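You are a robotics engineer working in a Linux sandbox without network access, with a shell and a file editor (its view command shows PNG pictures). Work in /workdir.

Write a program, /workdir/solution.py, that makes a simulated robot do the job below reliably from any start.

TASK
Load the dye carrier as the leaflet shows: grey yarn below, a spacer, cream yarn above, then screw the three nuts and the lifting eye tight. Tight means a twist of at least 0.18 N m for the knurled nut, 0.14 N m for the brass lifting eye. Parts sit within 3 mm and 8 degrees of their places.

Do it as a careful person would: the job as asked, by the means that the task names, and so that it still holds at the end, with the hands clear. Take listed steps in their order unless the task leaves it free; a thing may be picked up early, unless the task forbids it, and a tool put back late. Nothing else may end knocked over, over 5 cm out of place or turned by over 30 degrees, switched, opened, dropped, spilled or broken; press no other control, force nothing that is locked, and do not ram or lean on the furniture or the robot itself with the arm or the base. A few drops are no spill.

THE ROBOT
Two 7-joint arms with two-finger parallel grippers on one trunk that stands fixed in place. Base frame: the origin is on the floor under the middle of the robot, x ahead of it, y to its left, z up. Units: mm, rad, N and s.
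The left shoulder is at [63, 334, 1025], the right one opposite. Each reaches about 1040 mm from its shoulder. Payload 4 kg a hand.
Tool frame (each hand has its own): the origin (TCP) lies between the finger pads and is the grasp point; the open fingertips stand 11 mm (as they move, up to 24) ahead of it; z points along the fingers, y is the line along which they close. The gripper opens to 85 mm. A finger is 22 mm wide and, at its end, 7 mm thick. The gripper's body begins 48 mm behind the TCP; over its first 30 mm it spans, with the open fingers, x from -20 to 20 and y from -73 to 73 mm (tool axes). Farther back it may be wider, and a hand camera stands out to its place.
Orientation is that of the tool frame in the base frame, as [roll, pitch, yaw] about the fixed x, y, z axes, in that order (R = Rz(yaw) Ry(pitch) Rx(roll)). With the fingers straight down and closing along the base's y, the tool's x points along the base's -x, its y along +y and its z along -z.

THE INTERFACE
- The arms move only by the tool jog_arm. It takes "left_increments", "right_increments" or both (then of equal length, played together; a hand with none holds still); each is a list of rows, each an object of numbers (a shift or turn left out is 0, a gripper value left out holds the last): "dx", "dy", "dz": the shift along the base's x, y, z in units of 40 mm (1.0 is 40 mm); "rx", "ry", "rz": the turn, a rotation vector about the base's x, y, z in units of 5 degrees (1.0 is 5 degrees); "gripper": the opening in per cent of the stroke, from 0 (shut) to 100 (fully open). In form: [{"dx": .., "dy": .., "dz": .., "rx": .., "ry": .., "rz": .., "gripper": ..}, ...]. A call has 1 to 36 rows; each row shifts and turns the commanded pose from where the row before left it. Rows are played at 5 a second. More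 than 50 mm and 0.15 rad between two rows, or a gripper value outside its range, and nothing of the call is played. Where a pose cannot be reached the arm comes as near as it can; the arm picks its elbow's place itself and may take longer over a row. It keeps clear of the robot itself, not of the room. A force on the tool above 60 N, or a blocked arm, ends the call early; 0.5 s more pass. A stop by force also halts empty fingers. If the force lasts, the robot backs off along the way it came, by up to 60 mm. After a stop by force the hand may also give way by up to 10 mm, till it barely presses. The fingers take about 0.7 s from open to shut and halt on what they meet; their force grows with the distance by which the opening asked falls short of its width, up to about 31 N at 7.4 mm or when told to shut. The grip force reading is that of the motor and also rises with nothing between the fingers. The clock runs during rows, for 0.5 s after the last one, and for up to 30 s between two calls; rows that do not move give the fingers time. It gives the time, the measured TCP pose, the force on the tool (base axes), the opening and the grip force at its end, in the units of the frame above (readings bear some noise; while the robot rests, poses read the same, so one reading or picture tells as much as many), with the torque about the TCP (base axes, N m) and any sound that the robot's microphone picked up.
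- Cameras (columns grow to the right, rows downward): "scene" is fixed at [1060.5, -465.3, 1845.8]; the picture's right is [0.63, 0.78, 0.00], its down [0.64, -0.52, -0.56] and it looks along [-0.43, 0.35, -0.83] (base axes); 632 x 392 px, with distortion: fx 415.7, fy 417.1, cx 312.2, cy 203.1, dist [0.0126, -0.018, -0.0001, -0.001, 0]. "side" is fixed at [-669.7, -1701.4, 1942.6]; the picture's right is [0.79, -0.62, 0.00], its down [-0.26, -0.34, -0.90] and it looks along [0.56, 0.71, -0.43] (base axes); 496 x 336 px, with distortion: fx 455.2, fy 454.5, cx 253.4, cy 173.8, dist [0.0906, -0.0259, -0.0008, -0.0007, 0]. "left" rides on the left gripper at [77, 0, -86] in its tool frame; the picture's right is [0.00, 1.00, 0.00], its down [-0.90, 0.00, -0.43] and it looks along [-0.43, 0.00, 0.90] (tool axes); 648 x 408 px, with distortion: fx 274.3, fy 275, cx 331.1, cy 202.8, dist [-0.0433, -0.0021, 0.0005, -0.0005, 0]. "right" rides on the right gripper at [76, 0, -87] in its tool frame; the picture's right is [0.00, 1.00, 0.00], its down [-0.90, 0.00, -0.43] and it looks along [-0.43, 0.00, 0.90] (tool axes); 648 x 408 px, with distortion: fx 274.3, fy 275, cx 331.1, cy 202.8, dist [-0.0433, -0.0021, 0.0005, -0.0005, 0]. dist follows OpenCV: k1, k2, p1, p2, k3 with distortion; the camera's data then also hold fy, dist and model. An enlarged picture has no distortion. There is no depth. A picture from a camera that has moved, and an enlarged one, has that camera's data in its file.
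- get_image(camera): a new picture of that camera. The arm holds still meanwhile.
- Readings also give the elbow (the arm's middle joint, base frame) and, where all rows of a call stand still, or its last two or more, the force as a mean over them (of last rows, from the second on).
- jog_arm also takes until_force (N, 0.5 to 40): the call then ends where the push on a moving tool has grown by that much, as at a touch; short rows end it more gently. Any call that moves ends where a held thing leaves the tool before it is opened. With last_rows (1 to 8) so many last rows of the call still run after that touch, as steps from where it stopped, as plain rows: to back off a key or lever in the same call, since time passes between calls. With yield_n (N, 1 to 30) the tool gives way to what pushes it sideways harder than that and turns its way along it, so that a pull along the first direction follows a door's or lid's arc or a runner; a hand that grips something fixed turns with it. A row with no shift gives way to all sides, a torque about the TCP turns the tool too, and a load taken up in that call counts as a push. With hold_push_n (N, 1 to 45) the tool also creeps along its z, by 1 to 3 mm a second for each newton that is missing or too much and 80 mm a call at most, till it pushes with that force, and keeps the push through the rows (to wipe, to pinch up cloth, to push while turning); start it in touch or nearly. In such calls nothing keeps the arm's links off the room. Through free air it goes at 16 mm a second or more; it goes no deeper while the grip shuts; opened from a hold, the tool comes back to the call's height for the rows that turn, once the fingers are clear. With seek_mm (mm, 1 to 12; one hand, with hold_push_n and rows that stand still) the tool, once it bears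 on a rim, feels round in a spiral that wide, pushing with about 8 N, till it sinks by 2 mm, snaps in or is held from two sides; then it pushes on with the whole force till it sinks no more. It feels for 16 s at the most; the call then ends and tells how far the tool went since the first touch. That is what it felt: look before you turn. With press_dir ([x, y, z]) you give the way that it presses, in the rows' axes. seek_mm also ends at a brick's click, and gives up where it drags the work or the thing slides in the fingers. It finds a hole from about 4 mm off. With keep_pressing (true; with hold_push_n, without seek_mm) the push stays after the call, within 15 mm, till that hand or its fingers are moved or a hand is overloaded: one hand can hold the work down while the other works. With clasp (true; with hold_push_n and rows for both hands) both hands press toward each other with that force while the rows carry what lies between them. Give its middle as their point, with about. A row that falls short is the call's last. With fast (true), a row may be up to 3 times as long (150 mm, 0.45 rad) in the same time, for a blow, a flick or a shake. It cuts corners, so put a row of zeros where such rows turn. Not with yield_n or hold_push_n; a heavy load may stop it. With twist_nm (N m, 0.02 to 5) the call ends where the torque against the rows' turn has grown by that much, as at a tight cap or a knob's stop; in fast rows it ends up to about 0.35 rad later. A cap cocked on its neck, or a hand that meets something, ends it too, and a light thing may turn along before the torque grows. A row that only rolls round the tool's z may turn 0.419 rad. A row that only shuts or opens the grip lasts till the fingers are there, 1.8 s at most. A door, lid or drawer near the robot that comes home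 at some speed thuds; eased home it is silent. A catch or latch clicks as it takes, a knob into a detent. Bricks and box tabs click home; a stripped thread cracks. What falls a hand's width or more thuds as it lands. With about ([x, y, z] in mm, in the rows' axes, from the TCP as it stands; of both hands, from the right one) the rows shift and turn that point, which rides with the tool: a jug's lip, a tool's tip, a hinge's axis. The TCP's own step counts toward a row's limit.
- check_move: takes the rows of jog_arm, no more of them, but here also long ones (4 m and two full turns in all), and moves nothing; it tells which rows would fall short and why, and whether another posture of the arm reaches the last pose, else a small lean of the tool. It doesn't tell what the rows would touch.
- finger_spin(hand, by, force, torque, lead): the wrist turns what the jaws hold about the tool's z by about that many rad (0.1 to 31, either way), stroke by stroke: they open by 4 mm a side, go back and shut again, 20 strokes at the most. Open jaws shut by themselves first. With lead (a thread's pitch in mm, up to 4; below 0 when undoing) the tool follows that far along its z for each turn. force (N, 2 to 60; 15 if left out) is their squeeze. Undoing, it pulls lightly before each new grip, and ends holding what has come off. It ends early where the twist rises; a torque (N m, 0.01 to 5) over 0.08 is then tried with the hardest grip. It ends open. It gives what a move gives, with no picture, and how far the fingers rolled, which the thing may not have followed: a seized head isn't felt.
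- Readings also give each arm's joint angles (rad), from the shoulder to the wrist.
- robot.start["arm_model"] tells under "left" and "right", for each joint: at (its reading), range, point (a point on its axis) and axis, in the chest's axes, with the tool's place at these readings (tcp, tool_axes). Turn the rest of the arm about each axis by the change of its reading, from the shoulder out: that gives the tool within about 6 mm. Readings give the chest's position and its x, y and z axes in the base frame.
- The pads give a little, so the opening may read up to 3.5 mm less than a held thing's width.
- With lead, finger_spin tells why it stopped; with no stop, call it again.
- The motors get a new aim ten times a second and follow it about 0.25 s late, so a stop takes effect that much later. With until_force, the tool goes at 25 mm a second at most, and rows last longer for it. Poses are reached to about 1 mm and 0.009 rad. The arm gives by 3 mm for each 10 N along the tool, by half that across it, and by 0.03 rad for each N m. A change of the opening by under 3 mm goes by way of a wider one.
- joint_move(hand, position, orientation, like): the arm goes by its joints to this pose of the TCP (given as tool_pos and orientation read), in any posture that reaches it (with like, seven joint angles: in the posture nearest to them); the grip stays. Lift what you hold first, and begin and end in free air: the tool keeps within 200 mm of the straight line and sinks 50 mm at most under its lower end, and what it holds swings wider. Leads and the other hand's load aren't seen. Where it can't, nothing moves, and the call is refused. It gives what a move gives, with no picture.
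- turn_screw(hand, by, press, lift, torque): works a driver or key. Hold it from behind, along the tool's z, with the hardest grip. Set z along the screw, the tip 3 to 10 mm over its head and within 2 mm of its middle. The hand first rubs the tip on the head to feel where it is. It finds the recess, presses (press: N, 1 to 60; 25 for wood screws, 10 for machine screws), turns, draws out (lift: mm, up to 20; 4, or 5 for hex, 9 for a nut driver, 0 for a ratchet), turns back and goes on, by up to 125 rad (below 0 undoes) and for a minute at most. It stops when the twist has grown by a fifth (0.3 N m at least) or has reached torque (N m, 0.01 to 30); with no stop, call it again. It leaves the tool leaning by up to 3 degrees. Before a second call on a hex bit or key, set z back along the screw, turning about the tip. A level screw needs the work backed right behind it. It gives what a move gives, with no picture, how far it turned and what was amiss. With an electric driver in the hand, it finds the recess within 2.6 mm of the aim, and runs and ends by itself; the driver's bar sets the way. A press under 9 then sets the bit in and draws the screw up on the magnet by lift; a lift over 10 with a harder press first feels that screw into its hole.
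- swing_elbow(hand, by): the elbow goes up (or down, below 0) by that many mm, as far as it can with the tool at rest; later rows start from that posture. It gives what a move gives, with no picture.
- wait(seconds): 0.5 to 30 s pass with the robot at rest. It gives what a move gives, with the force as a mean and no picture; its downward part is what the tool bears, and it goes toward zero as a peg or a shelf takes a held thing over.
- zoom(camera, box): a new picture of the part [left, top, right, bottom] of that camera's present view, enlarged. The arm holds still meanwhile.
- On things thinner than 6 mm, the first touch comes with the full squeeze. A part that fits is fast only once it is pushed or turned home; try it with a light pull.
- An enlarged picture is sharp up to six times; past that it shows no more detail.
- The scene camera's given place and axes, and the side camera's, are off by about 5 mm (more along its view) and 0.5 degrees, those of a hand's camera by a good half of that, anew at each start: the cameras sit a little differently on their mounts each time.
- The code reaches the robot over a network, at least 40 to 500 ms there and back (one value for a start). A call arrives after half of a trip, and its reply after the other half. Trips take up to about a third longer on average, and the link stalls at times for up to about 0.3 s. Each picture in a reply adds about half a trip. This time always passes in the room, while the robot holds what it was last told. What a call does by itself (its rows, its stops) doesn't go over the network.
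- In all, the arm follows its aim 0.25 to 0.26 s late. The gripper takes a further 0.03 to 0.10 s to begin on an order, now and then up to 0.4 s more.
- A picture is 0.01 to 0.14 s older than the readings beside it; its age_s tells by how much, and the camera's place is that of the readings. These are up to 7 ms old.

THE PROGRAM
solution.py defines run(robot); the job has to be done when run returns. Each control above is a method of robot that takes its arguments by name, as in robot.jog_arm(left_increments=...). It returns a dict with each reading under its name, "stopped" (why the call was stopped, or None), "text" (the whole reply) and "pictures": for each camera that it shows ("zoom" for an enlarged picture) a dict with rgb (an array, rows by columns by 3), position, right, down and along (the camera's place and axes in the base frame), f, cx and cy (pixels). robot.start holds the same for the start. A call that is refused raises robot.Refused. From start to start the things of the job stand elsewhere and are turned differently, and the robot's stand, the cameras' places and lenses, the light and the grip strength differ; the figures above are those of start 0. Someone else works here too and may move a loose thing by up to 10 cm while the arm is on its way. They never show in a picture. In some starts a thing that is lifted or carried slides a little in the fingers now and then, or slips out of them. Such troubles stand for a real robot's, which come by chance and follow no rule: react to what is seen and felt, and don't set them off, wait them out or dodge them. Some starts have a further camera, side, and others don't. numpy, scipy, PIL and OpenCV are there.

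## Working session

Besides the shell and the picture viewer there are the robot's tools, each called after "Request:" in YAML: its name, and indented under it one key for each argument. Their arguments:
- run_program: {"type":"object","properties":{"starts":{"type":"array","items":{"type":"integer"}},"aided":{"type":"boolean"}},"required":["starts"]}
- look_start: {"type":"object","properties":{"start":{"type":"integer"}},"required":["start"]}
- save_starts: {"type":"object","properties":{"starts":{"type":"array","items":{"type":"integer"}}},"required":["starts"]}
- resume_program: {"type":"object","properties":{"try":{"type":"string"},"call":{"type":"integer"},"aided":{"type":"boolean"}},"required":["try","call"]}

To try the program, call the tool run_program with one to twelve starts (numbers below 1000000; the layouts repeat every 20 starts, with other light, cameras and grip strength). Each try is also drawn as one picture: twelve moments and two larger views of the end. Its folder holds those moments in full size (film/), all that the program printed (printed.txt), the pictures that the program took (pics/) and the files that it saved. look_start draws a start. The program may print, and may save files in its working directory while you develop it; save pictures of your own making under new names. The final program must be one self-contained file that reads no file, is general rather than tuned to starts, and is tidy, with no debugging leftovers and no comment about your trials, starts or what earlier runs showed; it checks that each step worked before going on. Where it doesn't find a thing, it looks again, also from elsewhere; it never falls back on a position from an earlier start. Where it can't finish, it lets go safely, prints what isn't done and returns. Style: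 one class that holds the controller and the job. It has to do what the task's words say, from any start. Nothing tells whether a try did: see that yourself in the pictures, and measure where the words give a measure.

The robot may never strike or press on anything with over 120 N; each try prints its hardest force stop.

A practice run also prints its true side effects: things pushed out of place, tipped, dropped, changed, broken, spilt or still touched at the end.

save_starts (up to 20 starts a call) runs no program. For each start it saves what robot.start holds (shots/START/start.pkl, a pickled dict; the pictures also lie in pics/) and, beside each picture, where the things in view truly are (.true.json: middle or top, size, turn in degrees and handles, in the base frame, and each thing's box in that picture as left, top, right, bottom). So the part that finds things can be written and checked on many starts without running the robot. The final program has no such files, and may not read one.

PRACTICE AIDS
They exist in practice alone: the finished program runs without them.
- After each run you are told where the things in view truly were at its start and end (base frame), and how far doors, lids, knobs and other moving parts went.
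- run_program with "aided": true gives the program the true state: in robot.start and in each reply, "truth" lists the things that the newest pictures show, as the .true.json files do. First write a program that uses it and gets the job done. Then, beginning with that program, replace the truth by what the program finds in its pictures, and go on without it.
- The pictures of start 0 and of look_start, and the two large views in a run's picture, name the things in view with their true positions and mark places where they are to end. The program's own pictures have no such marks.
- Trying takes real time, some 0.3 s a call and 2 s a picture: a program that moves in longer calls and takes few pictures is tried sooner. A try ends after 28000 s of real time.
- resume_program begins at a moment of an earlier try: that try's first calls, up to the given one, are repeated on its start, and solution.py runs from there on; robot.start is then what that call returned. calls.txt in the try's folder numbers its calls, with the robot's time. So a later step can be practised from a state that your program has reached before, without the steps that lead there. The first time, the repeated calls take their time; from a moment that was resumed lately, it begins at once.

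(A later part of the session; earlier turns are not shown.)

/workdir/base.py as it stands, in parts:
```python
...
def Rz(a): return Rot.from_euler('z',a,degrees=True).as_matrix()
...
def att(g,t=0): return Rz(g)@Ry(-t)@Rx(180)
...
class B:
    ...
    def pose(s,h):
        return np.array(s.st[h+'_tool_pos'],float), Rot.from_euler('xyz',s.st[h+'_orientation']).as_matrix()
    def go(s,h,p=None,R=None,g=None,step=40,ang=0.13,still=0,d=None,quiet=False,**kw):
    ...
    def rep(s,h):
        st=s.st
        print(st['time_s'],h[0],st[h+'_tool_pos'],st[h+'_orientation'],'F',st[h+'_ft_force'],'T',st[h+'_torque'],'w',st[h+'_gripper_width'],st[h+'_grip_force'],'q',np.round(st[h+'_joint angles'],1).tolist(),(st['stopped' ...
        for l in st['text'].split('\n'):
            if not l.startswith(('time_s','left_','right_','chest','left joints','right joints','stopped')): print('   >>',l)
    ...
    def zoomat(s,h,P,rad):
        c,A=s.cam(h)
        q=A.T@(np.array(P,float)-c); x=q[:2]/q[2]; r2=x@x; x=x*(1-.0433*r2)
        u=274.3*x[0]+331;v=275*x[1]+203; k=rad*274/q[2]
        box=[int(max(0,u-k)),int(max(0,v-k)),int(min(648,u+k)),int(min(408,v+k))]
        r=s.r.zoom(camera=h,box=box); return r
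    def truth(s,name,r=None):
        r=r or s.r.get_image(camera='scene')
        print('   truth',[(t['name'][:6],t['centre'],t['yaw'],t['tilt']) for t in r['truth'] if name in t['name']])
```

View /workdir/pics/b.png

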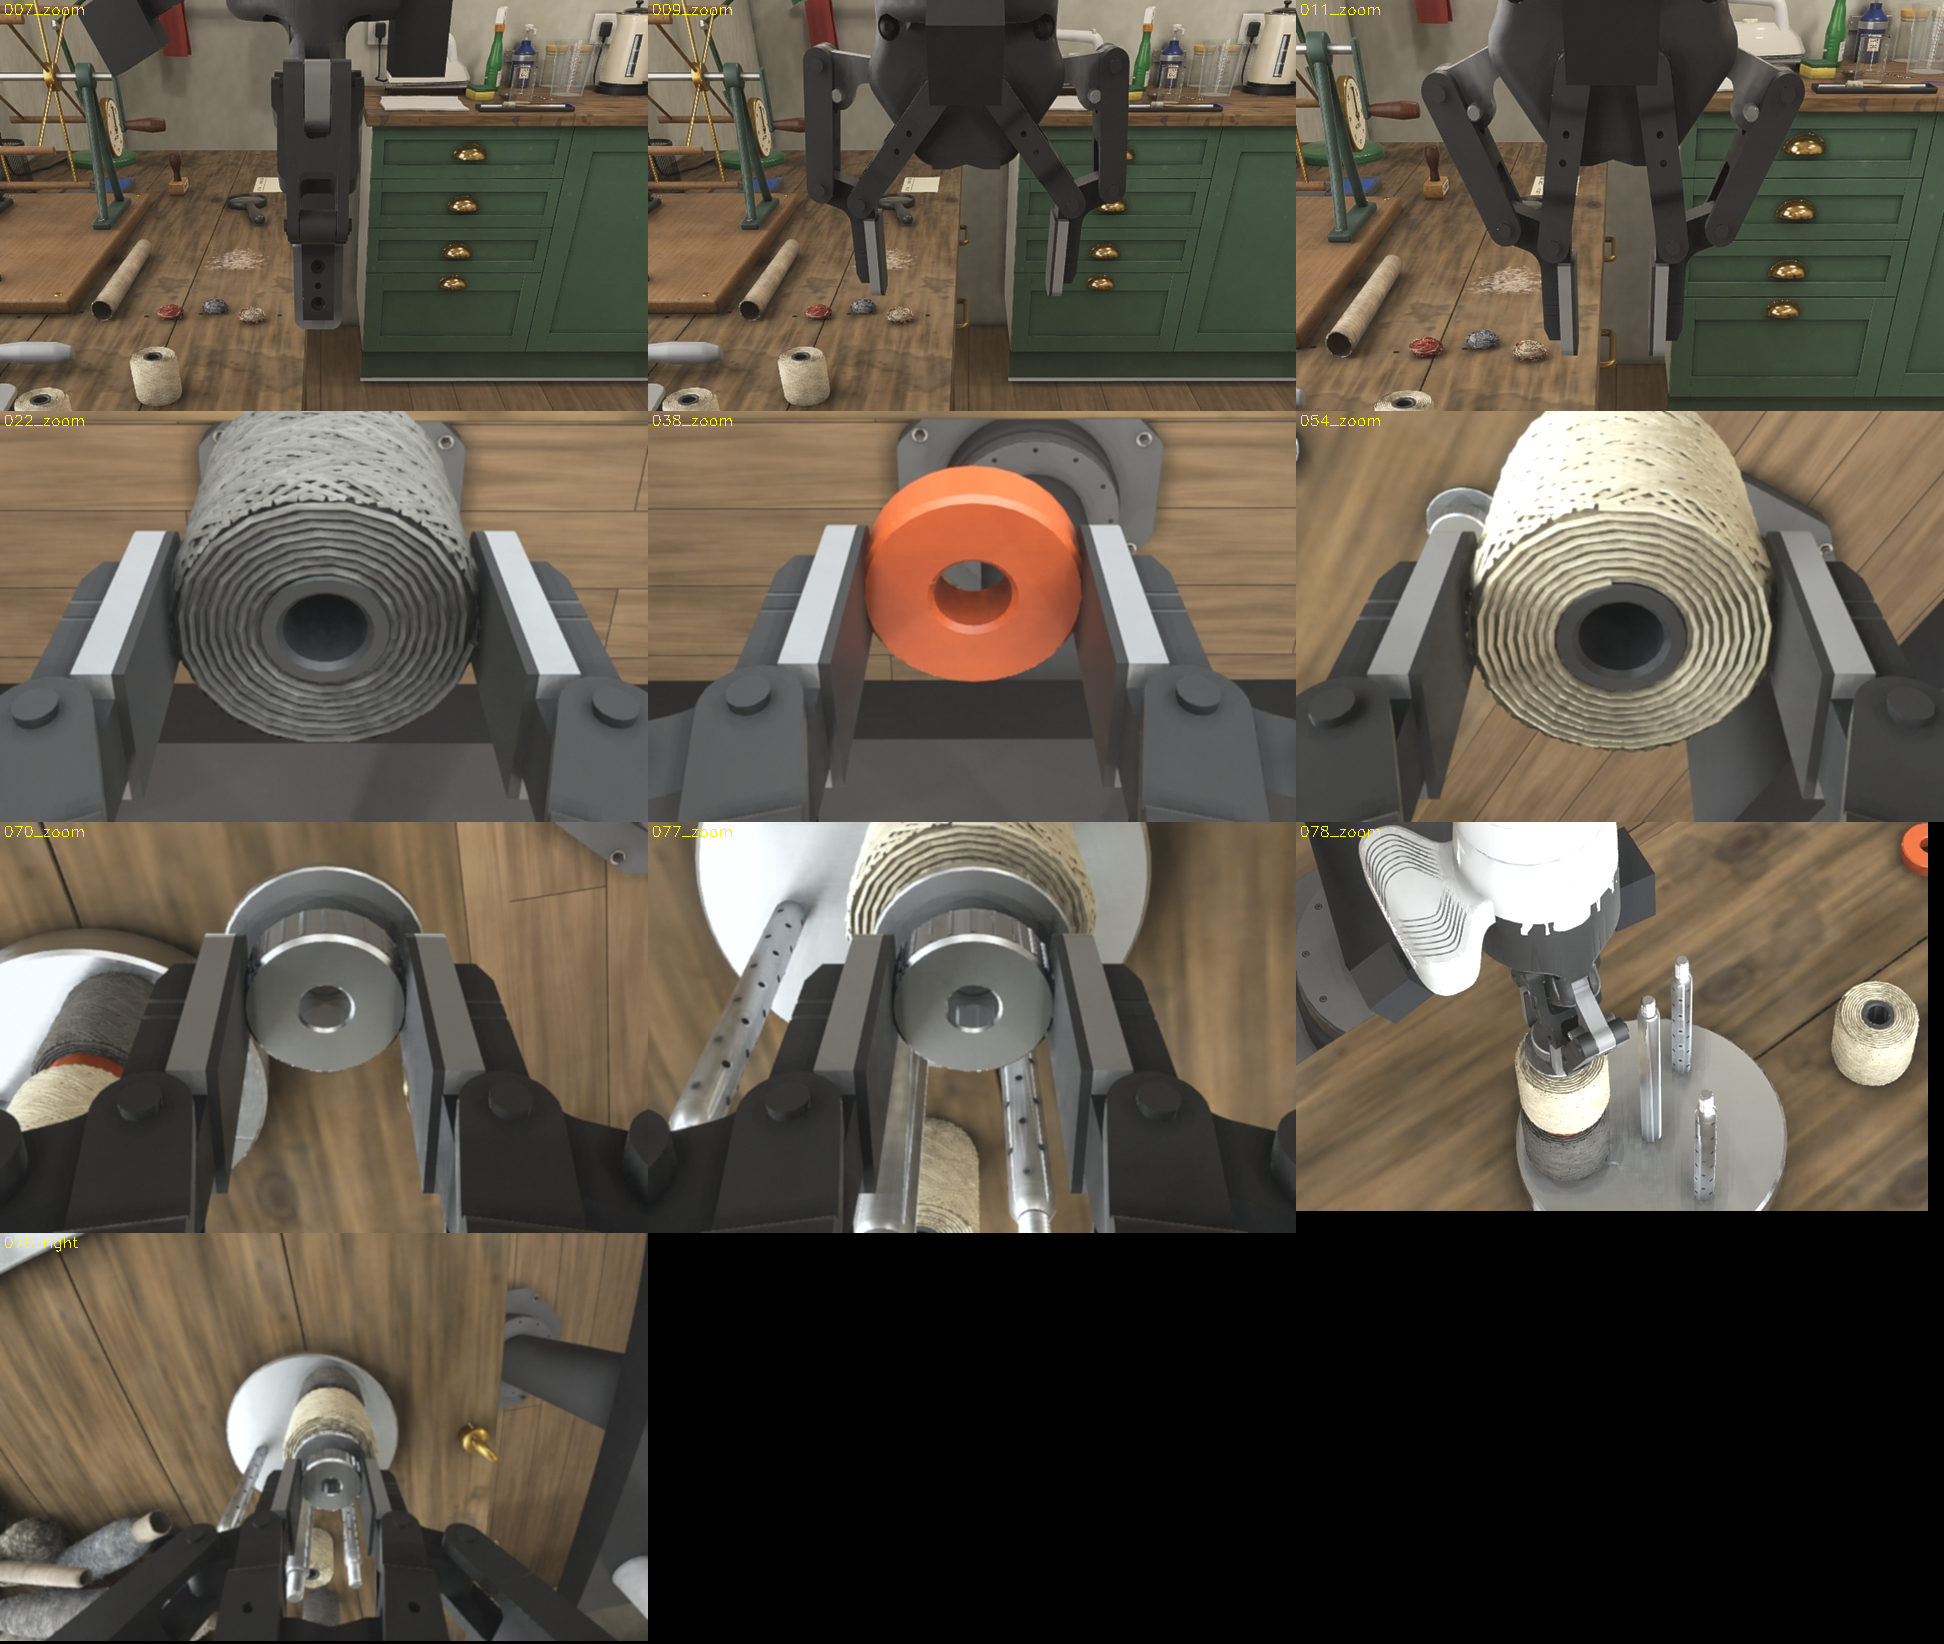

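```bash
cd /workdir; cat base.py > solution.py; cat >> solution.py <<'E'
def run(robot):
    b=B(robot); h='right'
    S=np.array([635,-213.3]); z=1021.0
    b.go(h,g=40); b.truth('knurled')
    for k in range(34):
        b.go(h,[*S,z],att(-55),quiet=True,ang=0.4)
        b.go(h,g=0,quiet=True)
        z-=0.31
        st=b.go(h,[*S,z],att(-145),ang=0.2,still=3,twist_nm=0.25)
        if st['stopped']: 
            b.st=robot.wait(seconds=0.5); b.rep(h); break
        b.go(h,g=40,quiet=True)
        if k%6==0: b.truth('knurled')
    b.truth('knurled')
    for k in range(12):
        b.go(h,R=Rz(-2)@b.cmd[h][1],still=3)
E
```

```text
(no output)
```

Request:
resume_program:
  try: "005_start0"
  call: 59
  aided: true

```text
start 0: the program ran to its end; ended at 283 s after 107 calls; force stops 0; side effects: none; picture: runs/006_start0/film.png
truly, at the start (base frame, mm): grey yarn package middle [788.0, 158.0, 874.0], turned 81.0 degrees; cream yarn package middle [693.0, -18.0, 874.0], turned -165.0 degrees; orange spacer middle [769.0, -10.0, 856.0], turned -63.0 degrees; grey yarn package middle [599.0, 13.0, 874.0], turned -96.0 degrees; cream yarn package middle [725.0, -452.0, 874.0], turned 163.0 degrees; orange spacer middle [601.0, 117.0, 856.0], turned -59.0 degrees; grey yarn package middle [705.0, 100.0, 874.0], turned -82.0 degrees; cream yarn package middle [633.0, -545.0, 874.0], turned -52.0 degrees; orange spacer middle [531.0, 98.0, 856.0], turned -135.0 degrees; knurled nut middle [625.0, -326.0, 859.0], turned -55.0 degrees; knurled nut middle [632.0, -413.0, 859.0], turned -120.0 degrees; knurled nut middle [533.0, -422.0, 859.0], turned -38.0 degrees; brass lifting eye middle [500.0, -138.0, 875.0], turned -46.0 degrees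; dye carrier middle [660.0, -170.0, 939.0], turned -90.0 degrees
truly, at the end (base frame, mm): grey yarn package middle [788.0, 158.0, 874.0], turned 81.0 degrees; cream yarn package middle [693.0, -18.0, 874.0], turned -165.0 degrees; orange spacer middle [769.0, -10.0, 856.0], turned -63.0 degrees; grey yarn package middle [635.0, -214.0, 898.0], turned 164.0 degrees; cream yarn package middle [725.0, -452.0, 874.0], turned 163.0 degrees; orange spacer middle [601.0, 117.0, 856.0], turned -59.0 degrees; grey yarn package middle [705.0, 100.0, 874.0], turned -82.0 degrees; cream yarn package middle [636.0, -213.0, 958.0], turned -92.0 degrees; orange spacer middle [635.0, -214.0, 928.0], turned 125.0 degrees; knurled nut middle [635.0, -213.0, 992.0], turned -173.0 degrees; knurled nut middle [632.0, -413.0, 859.0], turned -120.0 degrees; knurled nut middle [533.0, -422.0, 859.0], turned -38.0 degrees; brass lifting eye middle [500.0, -138.0, 875.0], turned -46.0 degrees; dye carrier middle [660.0, -170.0, 939.0], turned -90.0 degrees; navy yarn ball middle [856.0, -24.0, 873.0], turned -173.0 degrees; yarn scale tare button middle [808.0, -511.0, 869.0], slid to -0.0 (shut 0.0, open 2.0)
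truly, parts that move: yarn scale tare button slides from 0 (shut) to 2 (open) mm: -0 at the start, -0 to -0 on the way, -0 at the end
.6, 1.6, -3.0] 
259.0 r [635.4, -213.2, 1021.2] [3.14, 0.0, -2.527] F [-0.3, 0.6, -1.1] T [0.04, -0.01, -0.01] w 28.2 30.7 q [-0.1, 0.8, -0.8, 0.9, 0.5, 1.6, -3.0] 
264.8 r [635.6, -212.8, 1024.6] [-3.138, 0.0, -1.255] F [0.2, 0.5, 0.2] T [0.01, -0.02, 0.0] w 0.0 24.2 q [-0.2, 0.9, -1.0, 0.9, 0.7, 1.7, -1.8] stopped in row 3 (right hand): the held thing left the tool; the commanded pose is now the measured one
265.9 r [635.6, -213.3, 1024.6] [-3.138, -0.002, -1.257] F [-0.8, -0.1, 1.3] T [-0.02, -0.03, -0.02] w 0.0 24.4 q [-0.2, 0.9, -1.0, 0.9, 0.7, 1.7, -1.8] 
   truth [('knurle', [635.0, -213.0, 992.0], -173.0, 0), ('knurle', [632.0, -413.0, 859.0], -120.0, 0), ('knurle', [533.0, -422.0, 859.0], -38.0, 0)]
267.5 r [635.6, -213.1, 1024.7] [-3.138, -0.001, -1.291] F [0.7, 0.0, -0.2] T [-0.02, -0.04, 0.0] w 0.0 24.6 q [-0.2, 0.9, -1.0, 0.9, 0.7, 1.7, -1.9] 
268.9 r [635.5, -213.2, 1024.7] [-3.138, 0.0, -1.321] F [-0.3, 0.0, 0.5] T [0.02, 0.0, 0.01] w 0.0 25.0 q [-0.2, 0.9, -1.0, 0.9, 0.7, 1.7, -1.9] 
270.3 r [635.6, -213.3, 1024.7] [-3.138, 0.0, -1.358] F [-0.1, -0.3, 0.5] T [0.04, -0.03, 0.01] w 0.0 24.8 q [-0.2, 0.9, -1.0, 0.9, 0.7, 1.7, -1.9] 
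271.8 r [635.5, -213.3, 1024.7] [-3.138, 0.0, -1.395] F [-0.8, 0.3, -0.8] T [-0.01, 0.01, 0.01] w 0.0 25.0 q [-0.1, 0.9, -1.0, 0.9, 0.7, 1.7, -2.0] 
273.2 r [635.5, -213.3, 1024.8] [-3.138, 0.0, -1.431] F [0.0, -0.3, -0.4] T [-0.02, -0.01, -0.02] w 0.0 24.5 q [-0.1, 0.9, -1.0, 0.9, 0.7, 1.7, -2.0] 
274.6 r [635.5, -213.4, 1024.7] [-3.138, 0.0, -1.462] F [-0.2, -0.3, -0.3] T [-0.01, -0.02, 0.0] w 0.0 24.9 q [-0.1, 0.9, -1.0, 0.9, 0.7, 1.7, -2.0] 
276.2 r [635.5, -213.4, 1024.7] [-3.138, 0.0, -1.498] F [-0.3, -0.1, 0.7] T [-0.03, 0.01, 0.02] w 0.0 24.8 q [-0.1, 0.9, -1.0, 0.9, 0.7, 1.7, -2.1] 
277.7 r [635.5, -213.4, 1024.8] [-3.138, 0.0, -1.532] F [-0.2, -0.8, -0.2] T [0.02, 0.0, 0.01] w 0.0 25.2 q [-0.1, 0.9, -1.0, 0.9, 0.7, 1.7, -2.1] 
279.1 r [635.5, -213.4, 1024.8] [-3.138, 0.0, -1.567] F [0.2, 0.0, 0.1] T [0.0, 0.0, -0.04] w 0.0 24.2 q [-0.1, 0.9, -1.0, 0.9, 0.7, 1.7, -2.1] 
280.5 r [635.5, -213.5, 1024.9] [-3.138, 0.0, -1.602] F [-0.6, 0.2, 0.1] T [-0.02, -0.01, 0.03] w 0.0 24.4 q [-0.1, 0.9, -1.0, 0.9, 0.7, 1.7, -2.1] 
281.9 r [635.5, -213.5, 1024.7] [-3.138, 0.0, -1.634] F [0.4, -0.3, -0.7] T [-0.01, -0.03, 0.03] w 0.0 24.5 q [-0.1, 0.9, -0.9, 0.9, 0.7, 1.6, -2.2] 
283.3 r [636.1, -212.9, 1024.6] [-3.14, 0.0, -1.672] F [0.7, 0.4, 0.0] T [-0.03, 0.02, 0.0] w 0.0 25.1 q [-0.1, 0.9, -0.9, 0.9, 0.7, 1.6, -2.2]
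```

```bash
cd /workdir; ls runs; cut -c1-250 $(ls -d runs/* | tail -1)/printed.txt | sed 's/q \[[^]]*\]//'
```

```text
002_start0
003_start0
004_start0
005_start0
006_start0
107.0 r [635.9, -214.3, 1020.7] [3.14, 0.004, -1.751] F [0.1, 0.1, 0.5] T [-0.04, 0.01, 0.01] w 40.0 0.1  
   truth [('knurle', [635.0, -213.0, 998.0], -55.0, 0), ('knurle', [632.0, -413.0, 859.0], -120.0, 0), ('knurle', [533.0, -422.0, 859.0], -38.0, 0)]
112.5 r [634.6, -213.7, 1021.4] [3.138, -0.007, -2.525] F [-2.3, -1.8, 0.8] T [-0.03, -0.02, 0.01] w 28.2 30.8  
   truth [('knurle', [635.0, -213.0, 998.0], -145.0, 0), ('knurle', [632.0, -413.0, 859.0], -120.0, 0), ('knurle', [533.0, -422.0, 859.0], -38.0, 0)]
120.1 r [634.7, -213.6, 1021.3] [3.14, -0.005, -2.525] F [-2.6, -1.1, 0.2] T [-0.05, -0.03, 0.02] w 27.9 30.5  
127.2 r [634.7, -213.8, 1020.6] [3.138, -0.007, -2.525] F [-2.6, -2.8, 0.9] T [0.01, 0.02, 0.02] w 27.9 30.4  
134.4 r [634.7, -213.7, 1021.6] [3.138, -0.009, -2.526] F [-1.4, -2.1, -0.1] T [0.0, -0.01, 0.0] w 28.1 30.9  
141.4 r [634.9, -213.5, 1020.9] [3.14, -0.003, -2.524] F [-2.7, -1.0, -1.0] T [0.0, 0.02, 0.01] w 28.0 30.5  
148.4 r [634.7, -213.7, 1020.9] [3.138, -0.003, -2.53] F [-2.6, -2.0, 0.4] T [0.04, 0.01, 0.02] w 28.0 31.0  
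155.4 r [635.3, -213.3, 1021.6] [3.14, -0.007, -2.529] F [-2.2, -1.9, 0.7] T [-0.01, -0.01, 0.0] w 28.1 30.7  
   truth [('knurle', [635.0, -213.0, 996.0], 35.0, 0), ('knurle', [632.0, -413.0, 859.0], -120.0, 0), ('knurle', [533.0, -422.0, 859.0], -38.0, 0)]
162.7 r [635.1, -213.2, 1022.2] [3.14, 0.002, -2.538] F [0.7, -0.8, 3.3] T [0.02, 0.01, 0.02] w 28.0 30.4  
169.7 r [635.0, -213.5, 1021.3] [3.138, -0.007, -2.531] F [-2.7, -1.9, 0.5] T [0.01, 0.05, 0.03] w 27.7 30.6  
177.2 r [635.0, -213.5, 1021.0] [3.14, -0.005, -2.529] F [-2.2, -2.0, 0.4] T [-0.02, 0.07, 0.0] w 28.2 30.9  
184.4 r [635.3, -213.2, 1021.4] [3.138, 0.001, -2.531] F [0.4, -0.3, 0.5] T [-0.02, 0.01, -0.04] w 28.0 30.9  
191.4 r [635.4, -213.1, 1021.2] [-3.141, 0.002, -2.528] F [0.3, -0.5, -0.4] T [-0.01, 0.0, -0.04] w 28.0 31.1  
198.5 r [634.9, -213.6, 1021.2] [3.14, -0.007, -2.525] F [-2.1, -2.3, 1.0] T [-0.04, 0.03, 0.01] w 28.1 30.9  
   truth [('knurle', [635.0, -213.0, 994.0], -147.0, 0), ('knurle', [632.0, -413.0, 859.0], -120.0, 0), ('knurle', [533.0, -422.0, 859.0], -38.0, 0)]
205.9 r [635.3, -213.3, 1020.6] [3.14, -0.005, -2.529] F [-1.9, -1.0, 0.2] T [-0.01, 0.04, 0.0] w 27.9 30.6  
213.6 r [635.5, -213.2, 1020.8] [3.14, 0.0, -2.527] F [0.0, -0.4, -0.6] T [0.0, -0.01, -0.04] w 27.9 30.4  
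221.3 r [635.0, -213.6, 1020.7] [3.14, -0.009, -2.531] F [-2.2, -2.6, -0.2] T [-0.01, 0.02, 0.03] w 28.2 30.6  
228.7 r [634.9, -213.6, 1021.2] [-3.14, -0.003, -2.534] F [-2.4, -1.7, -0.4] T [-0.01, 0.0, 0.04] w 28.3 30.8  
236.4 r [635.5, -213.2, 1021.1] [3.14, 0.002, -2.526] F [0.1, 0.1, 0.0] T [0.0, -0.03, -0.05] w 28.1 30.7  
244.2 r [635.2, -213.4, 1021.2] [3.139, -0.007, -2.532] F [-2.4, -1.2, -0.1] T [-0.01, 0.05, 0.05] w 28.0 31.1  
   truth [('knurle', [635.0, -213.0, 992.0], 32.0, 0), ('knurle', [632.0, -413.0, 859.0], -120.0, 0), ('knurle', [533.0, -422.0, 859.0], -38.0, 0)]
252.0 r [635.2, -213.3, 1021.3] [3.138, -0.002, -2.531] F [0.1, -0.6, -0.1] T [0.06, 0.03, -0.05] w 27.8 31.3  
259.0 r [635.4, -213.2, 1021.2] [3.14, 0.0, -2.527] F [-0.3, 0.6, -1.1] T [0.04, -0.01, -0.01] w 28.2 30.7  
264.8 r [635.6, -212.8, 1024.6] [-3.138, 0.0, -1.255] F [0.2, 0.5, 0.2] T [0.01, -0.02, 0.0] w 0.0 24.2  stopped in row 3 (right hand): the held thing left the tool; the commanded pose is now the measured one
265.9 r [635.6, -213.3, 1024.6] [-3.138, -0.002, -1.257] F [-0.8, -0.1, 1.3] T [-0.02, -0.03, -0.02] w 0.0 24.4  
   truth [('knurle', [635.0, -213.0, 992.0], -173.0, 0), ('knurle', [632.0, -413.0, 859.0], -120.0, 0), ('knurle', [533.0, -422.0, 859.0], -38.0, 0)]
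267.5 r [635.6, -213.1, 1024.7] [-3.138, -0.001, -1.291] F [0.7, 0.0, -0.2] T [-0.02, -0.04, 0.0] w 0.0 24.6  
268.9 r [635.5, -213.2, 1024.7] [-3.138, 0.0, -1.321] F [-0.3, 0.0, 0.5] T [0.02, 0.0, 0.01] w 0.0 25.0  
270.3 r [635.6, -213.3, 1024.7] [-3.138, 0.0, -1.358] F [-0.1, -0.3, 0.5] T [0.04, -0.03, 0.01] w 0.0 24.8  
271.8 r [635.5, -213.3, 1024.7] [-3.138, 0.0, -1.395] F [-0.8, 0.3, -0.8] T [-0.01, 0.01, 0.01] w 0.0 25.0  
273.2 r [635.5, -213.3, 1024.8] [-3.138, 0.0, -1.431] F [0.0, -0.3, -0.4] T [-0.02, -0.01, -0.02] w 0.0 24.5  
274.6 r [635.5, -213.4, 1024.7] [-3.138, 0.0, -1.462] F [-0.2, -0.3, -0.3] T [-0.01, -0.02, 0.0] w 0.0 24.9  
276.2 r [635.5, -213.4, 1024.7] [-3.138, 0.0, -1.498] F [-0.3, -0.1, 0.7] T [-0.03, 0.01, 0.02] w 0.0 24.8  
277.7 r [635.5, -213.4, 1024.8] [-3.138, 0.0, -1.532] F [-0.2, -0.8, -0.2] T [0.02, 0.0, 0.01] w 0.0 25.2  
279.1 r [635.5, -213.4, 1024.8] [-3.138, 0.0, -1.567] F [0.2, 0.0, 0.1] T [0.0, 0.0, -0.04] w 0.0 24.2  
280.5 r [635.5, -213.5, 1024.9] [-3.138, 0.0, -1.602] F [-0.6, 0.2, 0.1] T [-0.02, -0.01, 0.03] w 0.0 24.4  
281.9 r [635.5, -213.5, 1024.7] [-3.138, 0.0, -1.634] F [0.4, -0.3, -0.7] T [-0.01, -0.03, 0.03] w 0.0 24.5  
283.3 r [636.1, -212.9, 1024.6] [-3.14, 0.0, -1.672] F [0.7, 0.4, 0.0] T [-0.03, 0.02, 0.0] w 0.0 25.1  
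```

```bash
cd /workdir; cat base.py > solution.py; cat >> solution.py <<'E'
def run(robot):
    b=B(robot); h='right'
    S=np.array([635,-213.3]); z=1021.0
    for k in range(3):
        b.st=robot.finger_spin(hand=h,by=16,lead=1.25,torque=0.24); b.rep(h); b.truth('knurled')
        if 'twist' in b.st['text']: break
    b.cmd[h]=b.pose(h)
    b.go(h,g=0)
    for k in range(14):
        b.go(h,R=Rz(-3)@b.cmd[h][1],still=2)
    b.truth('knurled')
    b.go(h,g=45); b.go(h,d=[0,0,40])
    print('small steps')
    for k in range(4): b.go(h,d=[0,0,.3])
    for k in range(4): b.go(h,d=[.3,0,0])
    b.go(h,d=[0,2,0],step=0.1)
    for k in range(3): b.go(h,d=[0,0,-1],R=Rz(20*(-1)**k)@b.cmd[h][1],ang=0.1)
    b.go(h,d=[0,0,-1],R=Rz(-90)@b.cmd[h][1],ang=0.4)
    b.go(h,d=[0,0,-1],R=Rz(90)@b.cmd[h][1],ang=0.4)
    b.go(h,d=[0,0,-1],R=Rz(-90)@b.cmd[h][1],ang=0.44,fast=True)
    print(b.cmd[h][0])
E
```

```text
(no output)
```

Request:
resume_program:
  try: "005_start0"
  call: 59
  aided: true

```text
start 0: the program crashed; ended at 328 s after 37 calls; force stops 0; side effects: none; picture: runs/007_start0/film.png
truly, at the start (base frame, mm): grey yarn package middle [788.0, 158.0, 874.0], turned 81.0 degrees; cream yarn package middle [693.0, -18.0, 874.0], turned -165.0 degrees; orange spacer middle [769.0, -10.0, 856.0], turned -63.0 degrees; grey yarn package middle [599.0, 13.0, 874.0], turned -96.0 degrees; cream yarn package middle [725.0, -452.0, 874.0], turned 163.0 degrees; orange spacer middle [601.0, 117.0, 856.0], turned -59.0 degrees; grey yarn package middle [705.0, 100.0, 874.0], turned -82.0 degrees; cream yarn package middle [633.0, -545.0, 874.0], turned -52.0 degrees; orange spacer middle [531.0, 98.0, 856.0], turned -135.0 degrees;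 knurled nut middle [625.0, -326.0, 859.0], turned -55.0 degrees; knurled nut middle [632.0, -413.0, 859.0], turned -120.0 degrees; knurled nut middle [533.0, -422.0, 859.0], turned -38.0 degrees; brass lifting eye middle [500.0, -138.0, 875.0], turned -46.0 degrees; dye carrier middle [660.0, -170.0, 939.0], turned -90.0 degrees
truly, at the end (base frame, mm): grey yarn package middle [788.0, 158.0, 874.0], turned 81.0 degrees; cream yarn package middle [693.0, -18.0, 874.0], turned -165.0 degrees; orange spacer middle [769.0, -10.0, 856.0], turned -63.0 degrees; grey yarn package middle [635.0, -214.0, 898.0], turned 163.0 degrees; cream yarn package middle [725.0, -452.0, 874.0], turned 163.0 degrees; orange spacer middle [601.0, 117.0, 856.0], turned -59.0 degrees; grey yarn package middle [705.0, 100.0, 874.0], turned -82.0 degrees; cream yarn package middle [636.0, -213.0, 958.0], turned -92.0 degrees; knurled nut middle [635.0, -213.0, 991.0], turned -74.0 degrees; knurled nut middle [632.0, -413.0, 859.0], turned -120.0 degrees; knurled nut middle [533.0, -422.0, 859.0], turned -38.0 degrees; brass lifting eye middle [500.0, -138.0, 875.0], turned -46.0 degrees; dye carrier middle [660.0, -170.0, 939.0], turned -90.0 degrees; navy yarn ball middle [856.0, -24.0, 873.0], turned -173.0 degrees; yarn scale tare button middle [808.0, -511.0, 869.0], slid to -0.0 (shut 0.0, open 2.0); yarn scale middle [890.0, -450.0, 859.0], turned -86.0 degrees
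truly, parts that move: yarn scale tare button slides from 0 (shut) to 2 (open) mm: -0 at the start, -0 to -0 on the way, -0 at the end
1.6, -2.3] 
311.9 r [634.2, -214.6, 1055.8] [-3.114, -0.007, -2.243] F [-0.9, 0.4, -0.5] T [-0.02, -0.02, -0.03] w 44.8 0.0 q [0.4, 0.7, 0.5, 0.8, -0.3, 1.6, -2.3] 
312.7 r [634.8, -214.0, 1056.2] [-3.114, -0.007, -2.243] F [0.3, 0.8, -0.3] T [-0.02, -0.04, 0.02] w 44.8 0.0 q [0.4, 0.7, 0.5, 0.8, -0.3, 1.6, -2.3] 
313.5 r [634.7, -214.0, 1056.7] [-3.114, -0.007, -2.243] F [0.4, 0.2, 0.4] T [-0.04, -0.01, 0.01] w 44.8 0.0 q [0.4, 0.7, 0.5, 0.8, -0.3, 1.6, -2.3] 
314.3 r [634.7, -214.0, 1056.6] [-3.114, -0.007, -2.243] F [-0.5, 1.1, -0.7] T [0.02, -0.01, -0.02] w 44.8 0.0 q [0.4, 0.7, 0.5, 0.8, -0.3, 1.6, -2.3] 
315.1 r [635.2, -213.3, 1056.7] [-3.114, -0.007, -2.243] F [-0.1, -0.6, 0.0] T [-0.02, -0.04, -0.03] w 44.8 0.2 q [0.4, 0.7, 0.5, 0.8, -0.3, 1.6, -2.3] 
316.0 r [635.3, -213.4, 1056.5] [-3.114, -0.007, -2.243] F [-0.7, -0.7, 0.5] T [0.02, -0.01, 0.01] w 44.8 0.1 q [0.4, 0.7, 0.5, 0.8, -0.3, 1.6, -2.3] 
316.8 r [635.8, -213.9, 1056.7] [-3.114, -0.007, -2.243] F [0.6, 0.0, -0.4] T [-0.02, -0.04, -0.01] w 44.8 0.0 q [0.4, 0.7, 0.5, 0.8, -0.3, 1.6, -2.3] 
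321.4 r [635.9, -212.7, 1056.7] [-3.114, -0.007, -2.243] F [0.1, -0.4, 0.2] T [-0.02, -0.01, 0.0] w 44.8 0.0 q [0.4, 0.7, 0.5, 0.8, -0.3, 1.6, -2.3] 
322.8 r [635.5, -212.4, 1056.0] [-3.116, -0.007, -1.892] F [0.0, 0.3, 0.5] T [0.02, 0.02, 0.02] w 44.8 0.1 q [0.4, 0.7, 0.4, 0.8, -0.2, 1.6, -2.0] 
324.2 r [635.5, -211.6, 1054.9] [-3.112, -0.005, -2.239] F [0.3, 0.8, 0.7] T [0.01, -0.01, 0.03] w 44.8 0.1 q [0.4, 0.7, 0.5, 0.8, -0.3, 1.6, -2.3] 
325.6 r [635.5, -211.9, 1054.5] [-3.115, -0.007, -1.894] F [-0.3, 0.3, 0.8] T [-0.04, -0.02, 0.03] w 44.8 0.0 q [0.4, 0.7, 0.4, 0.8, -0.2, 1.6, -2.0] 
328.2 r [635.3, -211.9, 1052.7] [-3.115, -0.003, 2.913] F [1.0, 0.0, -0.4] T [-0.01, 0.04, 0.0] w 44.8 0.1 q [0.6, 1.1, 1.8, 0.8, -1.3, 2.0, -3.1] 
   >> right hand out of reach, approached as far as the arm can: row 4 (row 4: joint 6, 7 at its end (1 is at the shoulder); short by 1.0 mm and 0.087 rad)
Traceback (most recent call last):
  File "solution.py", line 69, in run
    b.go(h,d=[0,0,-1],R=Rz(-90)@b.cmd[h][1],ang=0.4)
    ~~~~^^^^^^^^^^^^^^^^^^^^^^^^^^^^^^^^^^^^^^^^^^^^
  File "solution.py", line 29, in go
    s.rep(h); raise Fail('short')
              ^^^^^^^^^^^^^^^^^^^
<run_path>.Fail: short
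```

```bash
cd /workdir; cut -c1-330 $(ls -d runs/* | tail -1)/printed.txt | head -24
```

```text
176.7 r [634.7, -213.5, 1018.6] [-3.129, 0.012, -2.045] F [0.1, 0.5, -0.3] T [0.0, 0.02, 0.01] w 42.0 0.0 q [0.4, 0.7, 0.4, 1.0, -0.2, 1.5, -2.1] 
   >> fingers rolled: 16.005
   >> strokes: 6
   truth [('knurle', [635.0, -213.0, 995.0], 108.0, 0), ('knurle', [632.0, -413.0, 859.0], -120.0, 0), ('knurle', [533.0, -422.0, 859.0], -38.0, 0)]
236.2 r [635.1, -213.0, 1016.5] [-3.126, 0.023, -2.745] F [0.4, -0.2, 0.8] T [-0.01, 0.0, 0.01] w 42.0 0.1 q [0.4, 0.7, 0.6, 1.0, -0.3, 1.5, -2.7] 
   >> fingers rolled: 13.265
   >> strokes: 5
   truth [('knurle', [635.0, -213.0, 993.0], 69.0, 0), ('knurle', [632.0, -413.0, 859.0], -120.0, 0), ('knurle', [533.0, -422.0, 859.0], -38.0, 0)]
289.9 r [634.4, -213.6, 1015.6] [-3.115, -0.007, -1.506] F [0.7, 0.4, 0.1] T [0.03, -0.01, 0.05] w 42.4 0.0 q [0.3, 0.7, 0.3, 1.0, -0.2, 1.5, -1.6] the twist at the wrist rose to the torque asked for
   >> fingers rolled: 9.006
   >> strokes: 5
   truth [('knurle', [635.0, -213.0, 991.0], -65.0, 0), ('knurle', [632.0, -413.0, 859.0], -120.0, 0), ('knurle', [533.0, -422.0, 859.0], -38.0, 0)]
291.2 r [634.4, -213.6, 1015.5] [-3.114, -0.007, -1.506] F [0.0, -0.4, -0.3] T [-0.07, 0.14, -0.05] w 26.0 30.7 q [0.3, 0.7, 0.3, 1.0, -0.2, 1.5, -1.6] 
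292.4 r [634.4, -213.4, 1015.6] [-3.117, -0.009, -1.553] F [1.4, 0.3, 0.2] T [-0.03, 0.13, 0.27] w 26.0 31.2 q [0.3, 0.7, 0.3, 1.0, -0.2, 1.5, -1.6] 
293.6 r [634.4, -213.3, 1015.5] [-3.119, -0.013, -1.602] F [-2.5, 0.8, -0.1] T [0.08, 0.17, 0.32] w 26.0 30.7 q [0.4, 0.7, 0.3, 1.0, -0.2, 1.5, -1.7] 
294.9 r [634.4, -213.4, 1015.6] [-3.116, -0.008, -1.655] F [-0.3, 0.1, 0.5] T [0.0, -0.03, 0.46] w 26.0 30.4 q [0.4, 0.7, 0.3, 1.0, -0.2, 1.5, -1.7] 
296.1 r [634.4, -213.4, 1015.5] [-3.117, -0.01, -1.7] F [0.0, -0.1, -0.7] T [-0.07, -0.14, 0.42] w 26.2 30.4 q [0.4, 0.7, 0.4, 1.0, -0.2, 1.5, -1.8] 
297.3 r [634.4, -213.4, 1015.5] [-3.119, -0.011, -1.752] F [-0.9, 0.5, 0.5] T [-0.09, -0.03, 0.49] w 27.0 31.1 q [0.4, 0.7, 0.4, 1.0, -0.2, 1.5, -1.8] 
298.5 r [634.4, -213.1, 1015.5] [-3.115, -0.009, -1.808] F [1.0, 0.0, -0.3] T [0.02, -0.05, 0.27] w 27.3 30.6 q [0.4, 0.7, 0.4, 1.0, -0.2, 1.5, -1.9] 
299.7 r [634.2, -213.6, 1015.4] [-3.116, -0.01, -1.866] F [0.5, 0.1, -0.2] T [0.16, 0.29, 0.27] w 27.8 31.0 q [0.4, 0.7, 0.4, 1.0, -0.2, 1.5, -1.9] 
300.9 r [634.0, -214.1, 1015.4] [-3.115, -0.007, -1.918] F [-1.6, -1.3, 0.9] T [0.01, 0.18, 0.38] w 27.8 30.6 q [0.4, 0.7, 0.4, 1.0, -0.2, 1.5, -2.0] 
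302.1 r [634.3, -213.6, 1015.4] [-3.117, -0.009, -1.968] F [1.0, 1.6, 0.3] T [0.05, -0.1, 0.17] w 27.7 30.4 q [0.4, 0.7, 0.4, 1.0, -0.2, 1.5, -2.0] 
303.4 r [633.9, -214.1, 1015.4] [-3.116, -0.011, -2.026] F [-0.1, -1.2, 0.6] T [0.07, 0.25, 0.18] w 27.7 30.8 q [0.4, 0.7, 0.4, 1.0, -0.2, 1.5, -2.1] 
304.6 r [634.2, -213.5, 1015.4] [-3.117, -0.012, -2.075] F [-0.5, -1.0, -0.2] T [0.04, 0.03, 0.07] w 27.7 30.5 q [0.4, 0.7, 0.4, 1.0, -0.3, 1.5, -2.1] 
```

```bash
cd /workdir; cut -c1-200 runs/007_start0/printed.txt | sed -n '25,31p' | sed 's/q \[[^]]*\]//'
cat > leaf.py <<'E'
import pickle, json, numpy as np, glob
for s in range(20):
    T={}
    for f in glob.glob(f'shots/{s}/pics/*.true.json'):
        for x in json.load(open(f))['things']:
            if 'size' in x: T[(x['name'],tuple(x['centre']))]=x
    L=[x for x in T.values() if x['name']=='leaflet']; C=[x for x in T.values() if x['name']=='dye carrier']
    P=[x for x in T.values() if x['name'].split()[-1] in('package','spacer','nut','eye')]
    o=f"{s} n={len(P)} C={C[0]['centre'][:2] if C else None}"
    xy=np.array([p['centre'][:2] for p in P]); r=np.array([p['size'][0]/2 for p in P])
    D=np.linalg.norm(xy[:,None]-xy[None],axis=2)-r[:,None]-r[None]+np.eye(len(P))*999
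    o+=f" mingap {D.min():.0f}"
    if C:
        d=xy-C[0]['centre'][:2]; o+=f" gapC {(np.linalg.norm(d,axis=1)-82-r).min():.0f} dx {d[:,0].min()} {d[:,0].max()} dy {d[:,1].min()} {d[:,1].max()}"
    if L:
        l=L[0];a=np.radians(l['yaw']);u=np.array([np.cos(a),np.sin(a)]);v=np.array([-u[1],u[0]])
        d=xy-l['centre'][:2]; q=np.c_[np.abs(d@u)-210,np.abs(d@v)-96.5]; g=np.linalg.norm(np.maximum(q,0),axis=1)
        k=g.argmin(); o+=f" leaf {l['centre'][:2]} {l['yaw']} nearest {P[k]['name'][:6]} {g[k]:.0f} {q[k].round()}"
    print(o)
E
python3 leaf.py
```

```text
305.8 r [634.2, -213.3, 1015.3] [-3.112, -0.01, -2.129] F [0.3, -0.4, 0.7] T [0.04, 0.15, 0.13] w 27.7 30.9  
307.0 r [634.2, -213.4, 1015.4] [-3.114, -0.011, -2.183] F [-0.5, -0.8, 0.1] T [-0.03, -0.09, 0.12] w 27.7 31.0  
308.2 r [634.0, -213.7, 1015.3] [-3.119, -0.012, -2.243] F [-2.1, 0.3, 0.3] T [0.1, 0.16, 0.09] w 27.4 31.2  
   truth [('knurle', [635.0, -213.0, 991.0], -74.0, 0), ('knurle', [632.0, -413.0, 859.0], -120.0, 0), ('knurle', [533.0, -422.0, 859.0], -38.0, 0)]
309.4 r [634.5, -214.0, 1015.2] [-3.11, -0.012, -2.243] F [-0.1, -0.1, -0.6] T [0.01, 0.0, 0.01] w 44.8 0.0  
310.2 r [634.5, -214.4, 1055.4] [-3.112, -0.009, -2.243] F [0.3, 0.9, -0.7] T [-0.04, 0.03, -0.01] w 44.8 0.1  
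small steps
0 n=13 C=[660.0, -170.0] mingap 32 gapC 48 dx -160.0 128.0 dy -375.0 328.0
1 n=13 C=[660.0, -170.0] mingap 33 gapC 29 dx -140.0 157.0 dy -304.0 274.0
2 n=13 C=[610.0, -120.0] mingap 41 gapC 45 dx -136.0 146.0 dy -423.0 351.0 leaf [551.0, 436.0] -88.0 nearest brass  58 [ 58. -15.]
3 n=13 C=[560.0, -70.0] mingap 24 gapC 42 dx -139.0 188.0 dy -394.0 396.0
4 n=13 C=[610.0, -170.0] mingap 30 gapC 50 dx -137.0 173.0 dy -365.0 309.0
5 n=13 C=[610.0, -20.0] mingap 35 gapC 43 dx -162.0 158.0 dy -350.0 371.0 leaf [559.0, 569.0] -87.0 nearest grey y 89 [ 89. -13.]
6 n=13 C=[610.0, -20.0] mingap 33 gapC 43 dx -154.0 183.0 dy -386.0 320.0 leaf [570.0, 568.0] -84.0 nearest orange 70 [70.  3.]
7 n=13 C=None mingap 40 leaf [615.0, 529.0] -89.0 nearest grey y 67 [ 67. -94.]
8 n=13 C=[560.0, -120.0] mingap 27 gapC 44 dx -148.0 219.0 dy -367.0 381.0 leaf [506.0, 481.0] -87.0 nearest grey y 111 [ 21. 109.]
9 n=13 C=[610.0, -120.0] mingap 40 gapC 43 dx -126.0 161.0 dy -439.0 311.0 leaf [533.0, 449.0] -90.0 nearest orange 49 [ 49. -43.]
10 n=13 C=[610.0, -70.0] mingap 32 gapC 32 dx -145.0 135.0 dy -365.0 276.0 leaf [580.0, 506.0] -94.0 nearest grey y 86 [ 86. -34.]
11 n=13 C=[660.0, 30.0] mingap 35 gapC 39 dx -145.0 127.0 dy -396.0 282.0
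12 n=13 C=[610.0, -120.0] mingap 34 gapC 29 dx -145.0 137.0 dy -420.0 267.0
13 n=13 C=[610.0, 30.0] mingap 37 gapC 27 dx -145.0 200.0 dy -330.0 369.0
14 n=13 C=[610.0, -70.0] mingap 24 gapC 42 dx -138.0 145.0 dy -442.0 284.0 leaf [561.0, 531.0] -90.0 nearest orange 107 [107. -78.]
15 n=13 C=[560.0, -20.0] mingap 36 gapC 52 dx -147.0 142.0 dy -365.0 394.0 leaf [524.0, 560.0] -89.0 nearest grey y 58 [-21.  58.]
16 n=13 C=[560.0, 30.0] mingap 35 gapC 58 dx -160.0 111.0 dy -362.0 351.0
17 n=13 C=[610.0, -120.0] mingap 28 gapC 45 dx -146.0 107.0 dy -383.0 226.0
18 n=13 C=[610.0, -20.0] mingap 33 gapC 36 dx -144.0 160.0 dy -387.0 359.0
19 n=13 C=[660.0, -20.0] mingap 39 gapC 43 dx -144.0 125.0 dy -416.0 283.0 leaf [615.0, 555.0] -88.0 nearest orange 84 [ 84. -46.]
```

```bash
cd /workdir; cat > geo.py <<'E'
import json,numpy as np,cv2,sys
from base import *
def load(f):
    j=json.load(open(f+'.json')); j['im']=cv2.imread(f+'.png'); j['A']=np.array([j['right'],j['down'],j['along']]).T; j['c']=np.array(j['position']); return j
def proj(j,P):
    q=(np.atleast_2d(P)-j['c'])@j['A']; return q[:,:2]/q[:,2:]*j['f']+[j['cx'],j['cy']]
def back(j,uv,p,R,axis,val):
    d=j['A']@np.array([(uv[0]-j['cx'])/j['f'],(uv[1]-j['cy'])/j['f'],1]); o=R.T@(j['c']-p); d=R.T@d
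    return (o+d*(val-o[axis])/d[axis]).round(1)
if __name__=='__main__':
    P='runs/005_start0/pics/'
    j=load(P+'007_zoom'); p=np.array([450.3,-230.9,1099.0]); R=att(0)
    for n,uv,y in [('blk',(388,76),-18),('blk',(448,76),-18),('cam low',(115,76),-21),('cam',(168,45),-21),('cam',(62,5),-21),('pad',(295,328),-49),('pad',(342,328),-49),('link',(272,72),-30),('link',(364,72),-30),('link',(285,240),-55),('link',(350,240),-55),('body',(262,5),0),('body',(375,5),0)]: print(n,back(j,uv,p,R,1,y))
    j=load(P+'009_zoom'); p=np.array([450.3,-230.9,1098.7]); R=att(90)
    print(j['c'])
    for n,uv,x in [('cam',(930-648,105),70),('cam',(1002-648,105),70),('knuckle',(805-648,50),13),('coupler',(808-648,195),13),('foll',(852-648,222),10),('pad',(858-648,280),8),('tip',(872-648,294),11),('tip',(886-648,294),11),('palm',(965-648,166),15),('palm',(917-648,160),15),('body',(870-648,60),0)]: print(n,back(j,uv,p,R,0,x))
    j=load(P+'011_zoom'); p=np.array([450.4,-230.8,1098.8])
    for n,uv,x in [('knuckle',(1421-1296,90),13),('coupler',(1494-1296,238),13),('coupler',(1508-1296,247),13),('foll',(1540-1296,262),10),('pad',(1547-1296,335),8),('tip',(1561-1296,355),11),('tip',(1577-1296,355),11),('link',(1540-1296,245),17)]: print(n,back(j,uv,p,R,0,x))
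E
python3 geo.py
cat base.py > solution.py; cat >> solution.py <<'E'
import json
def both(b,T):
    rows={};n=1
    for h,(p,g,t) in T.items():
        p0,R0=b.pose(h); n=max(n,int(np.ceil(np.linalg.norm(p-p0)/45)),int(np.ceil(np.linalg.norm(Rot.from_matrix(att(g,t)@R0.T).as_rotvec())/0.14)))
    for h,(p,g,t) in T.items():
        p0,R0=b.pose(h); w=Rot.from_matrix(att(g,t)@R0.T).as_rotvec()
        rows[h+'_increments']=[dict(zip(['dx','dy','dz','rx','ry','rz'],map(float,np.r_[(p-p0)/n/40,np.degrees(w)/n/5])))]*n
    b.st=b.r.jog_arm(**rows)
    for h in T: b.cmd[h]=b.pose(h); b.rep(h)
def run(robot):
    b=B(robot); A=np.array; log=[]; T={}
    def note(r):
        for t in r.get('truth',[]):
            if 'size' in t: T[t['name']+str(t['centre'])]=t
    note(robot.start)
    def pic(h): note(robot.get_image(camera=h)); log.append((h,'wide',b.st[h+'_tool_pos'],b.st[h+'_orientation']))
    def zm(h,P,r,tag): note(b.zoomat(h,P,r)); log.append((h,tag,b.st[h+'_tool_pos'],b.st[h+'_orientation']))
    both(b,{'left':(A([400,250,1190]),-95,0),'right':(A([400,-250,1190]),95,0)})
    for x,t,ys in ((440,20,(300,-100)),(600,28,(300,-100)),(600,28,(30,-400)),(440,20,(30,-400))):
        both(b,{'left':(A([x,ys[0],1180]),0,t),'right':(A([x,ys[1],1180]),0,t)})
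        pic('left');pic('right')
    C=A([t['centre'] for t in T.values() if t['name']=='dye carrier'][0]); C[2]=950
    h,o=('right','left') if C[1]<-50 else ('left','right'); sg=1 if h=='left' else -1
    both(b,{o:(A([330,-sg*420,1200]),0,0)})
    az=np.degrees(np.arctan2(C[1]-sg*330,C[0]-60)); u=A([np.cos(np.radians(az)),np.sin(np.radians(az)),0])
    for dg,t,back,z in ((0,20,30,1090),(0,50,70,1060),(-100,10,110,1075),(0,0,110,1075),(100,10,110,1075)):
        p=C-u*back;p[2]=z
        both(b,{h:(p,az+dg,t)}); zm(h,C,125,'carrier')
    both(b,{h:(p,az,10)})
    parts=[t for t in T.values() if t['name'].split()[-1] in('package','spacer','nut','eye')]
    for name in ('grey','cream','spacer','nut','eye'):
        c=sorted([t for t in parts if name in t['name']],key=lambda t:np.hypot(t['centre'][0]-60,t['centre'][1]-sg*330)+(1000 if t['centre'][1]>C[1]+250 else 0))[0]
        P=A(c['centre']); 
        if np.hypot(P[0]-60,P[1]-sg*330)>720 or P[1]>C[1]+250: continue
        az=np.degrees(np.arctan2(P[1]-sg*330,P[0]-60))
        both(b,{h:(A([P[0],P[1],1070]),az,20)})
        if np.linalg.norm((P-C)[:2])>190: both(b,{h:(A([P[0],P[1],P[2]+95]),az,20)})
        pic(h); zm(h,P,45,name)
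        both(b,{h:(A([P[0],P[1],1070]),az,20)})
    json.dump({'log':log,'truth':list(T.values())},open('log.json','w'))
E
```

```text
blk [-26.9 -18.  -85. ]
blk [-51.1 -18.  -85. ]
cam low [ 82.2 -21.  -85.2]
cam [ 59.6 -21.  -95.1]
cam [  97.7  -21.  -107.2]
pad [ 11.8 -49.    7.2]
pad [ -9.7 -49.    7.2]
link [ 19.  -30.  -87.4]
link [-16.5 -30.  -87.4]
link [ 14.8 -55.  -33.1]
link [-12.  -55.  -33.1]
body [  23.8    0.  -106.6]
body [ -21.6    0.  -106.6]
[ 450.2  102.9 1215.1]
cam [ 70.   13.5 -82.1]
cam [ 70.  -11.4 -82.2]
knuckle [ 13.   65.7 -93.3]
coupler [ 13.   73.1 -40.3]
foll [ 10.  55. -28.]
pad [ 8.  55.5 -0.3]
tip [11.  48.7  5.6]
tip [11.  41.6  5.6]
palm [ 15.    1.8 -52.4]
palm [ 15.   22.7 -54.7]
body [  0.   41.7 -89. ]
knuckle [ 13.   64.9 -73.2]
coupler [ 13.   45.1 -27. ]
coupler [ 13.   40.2 -23.8]
foll [ 10.   28.9 -17.6]
pad [ 8.  27.9 11.3]
tip [11.  22.4 18.4]
tip [11.  15.9 18.4]
link [ 17.   27.9 -25.7]
```

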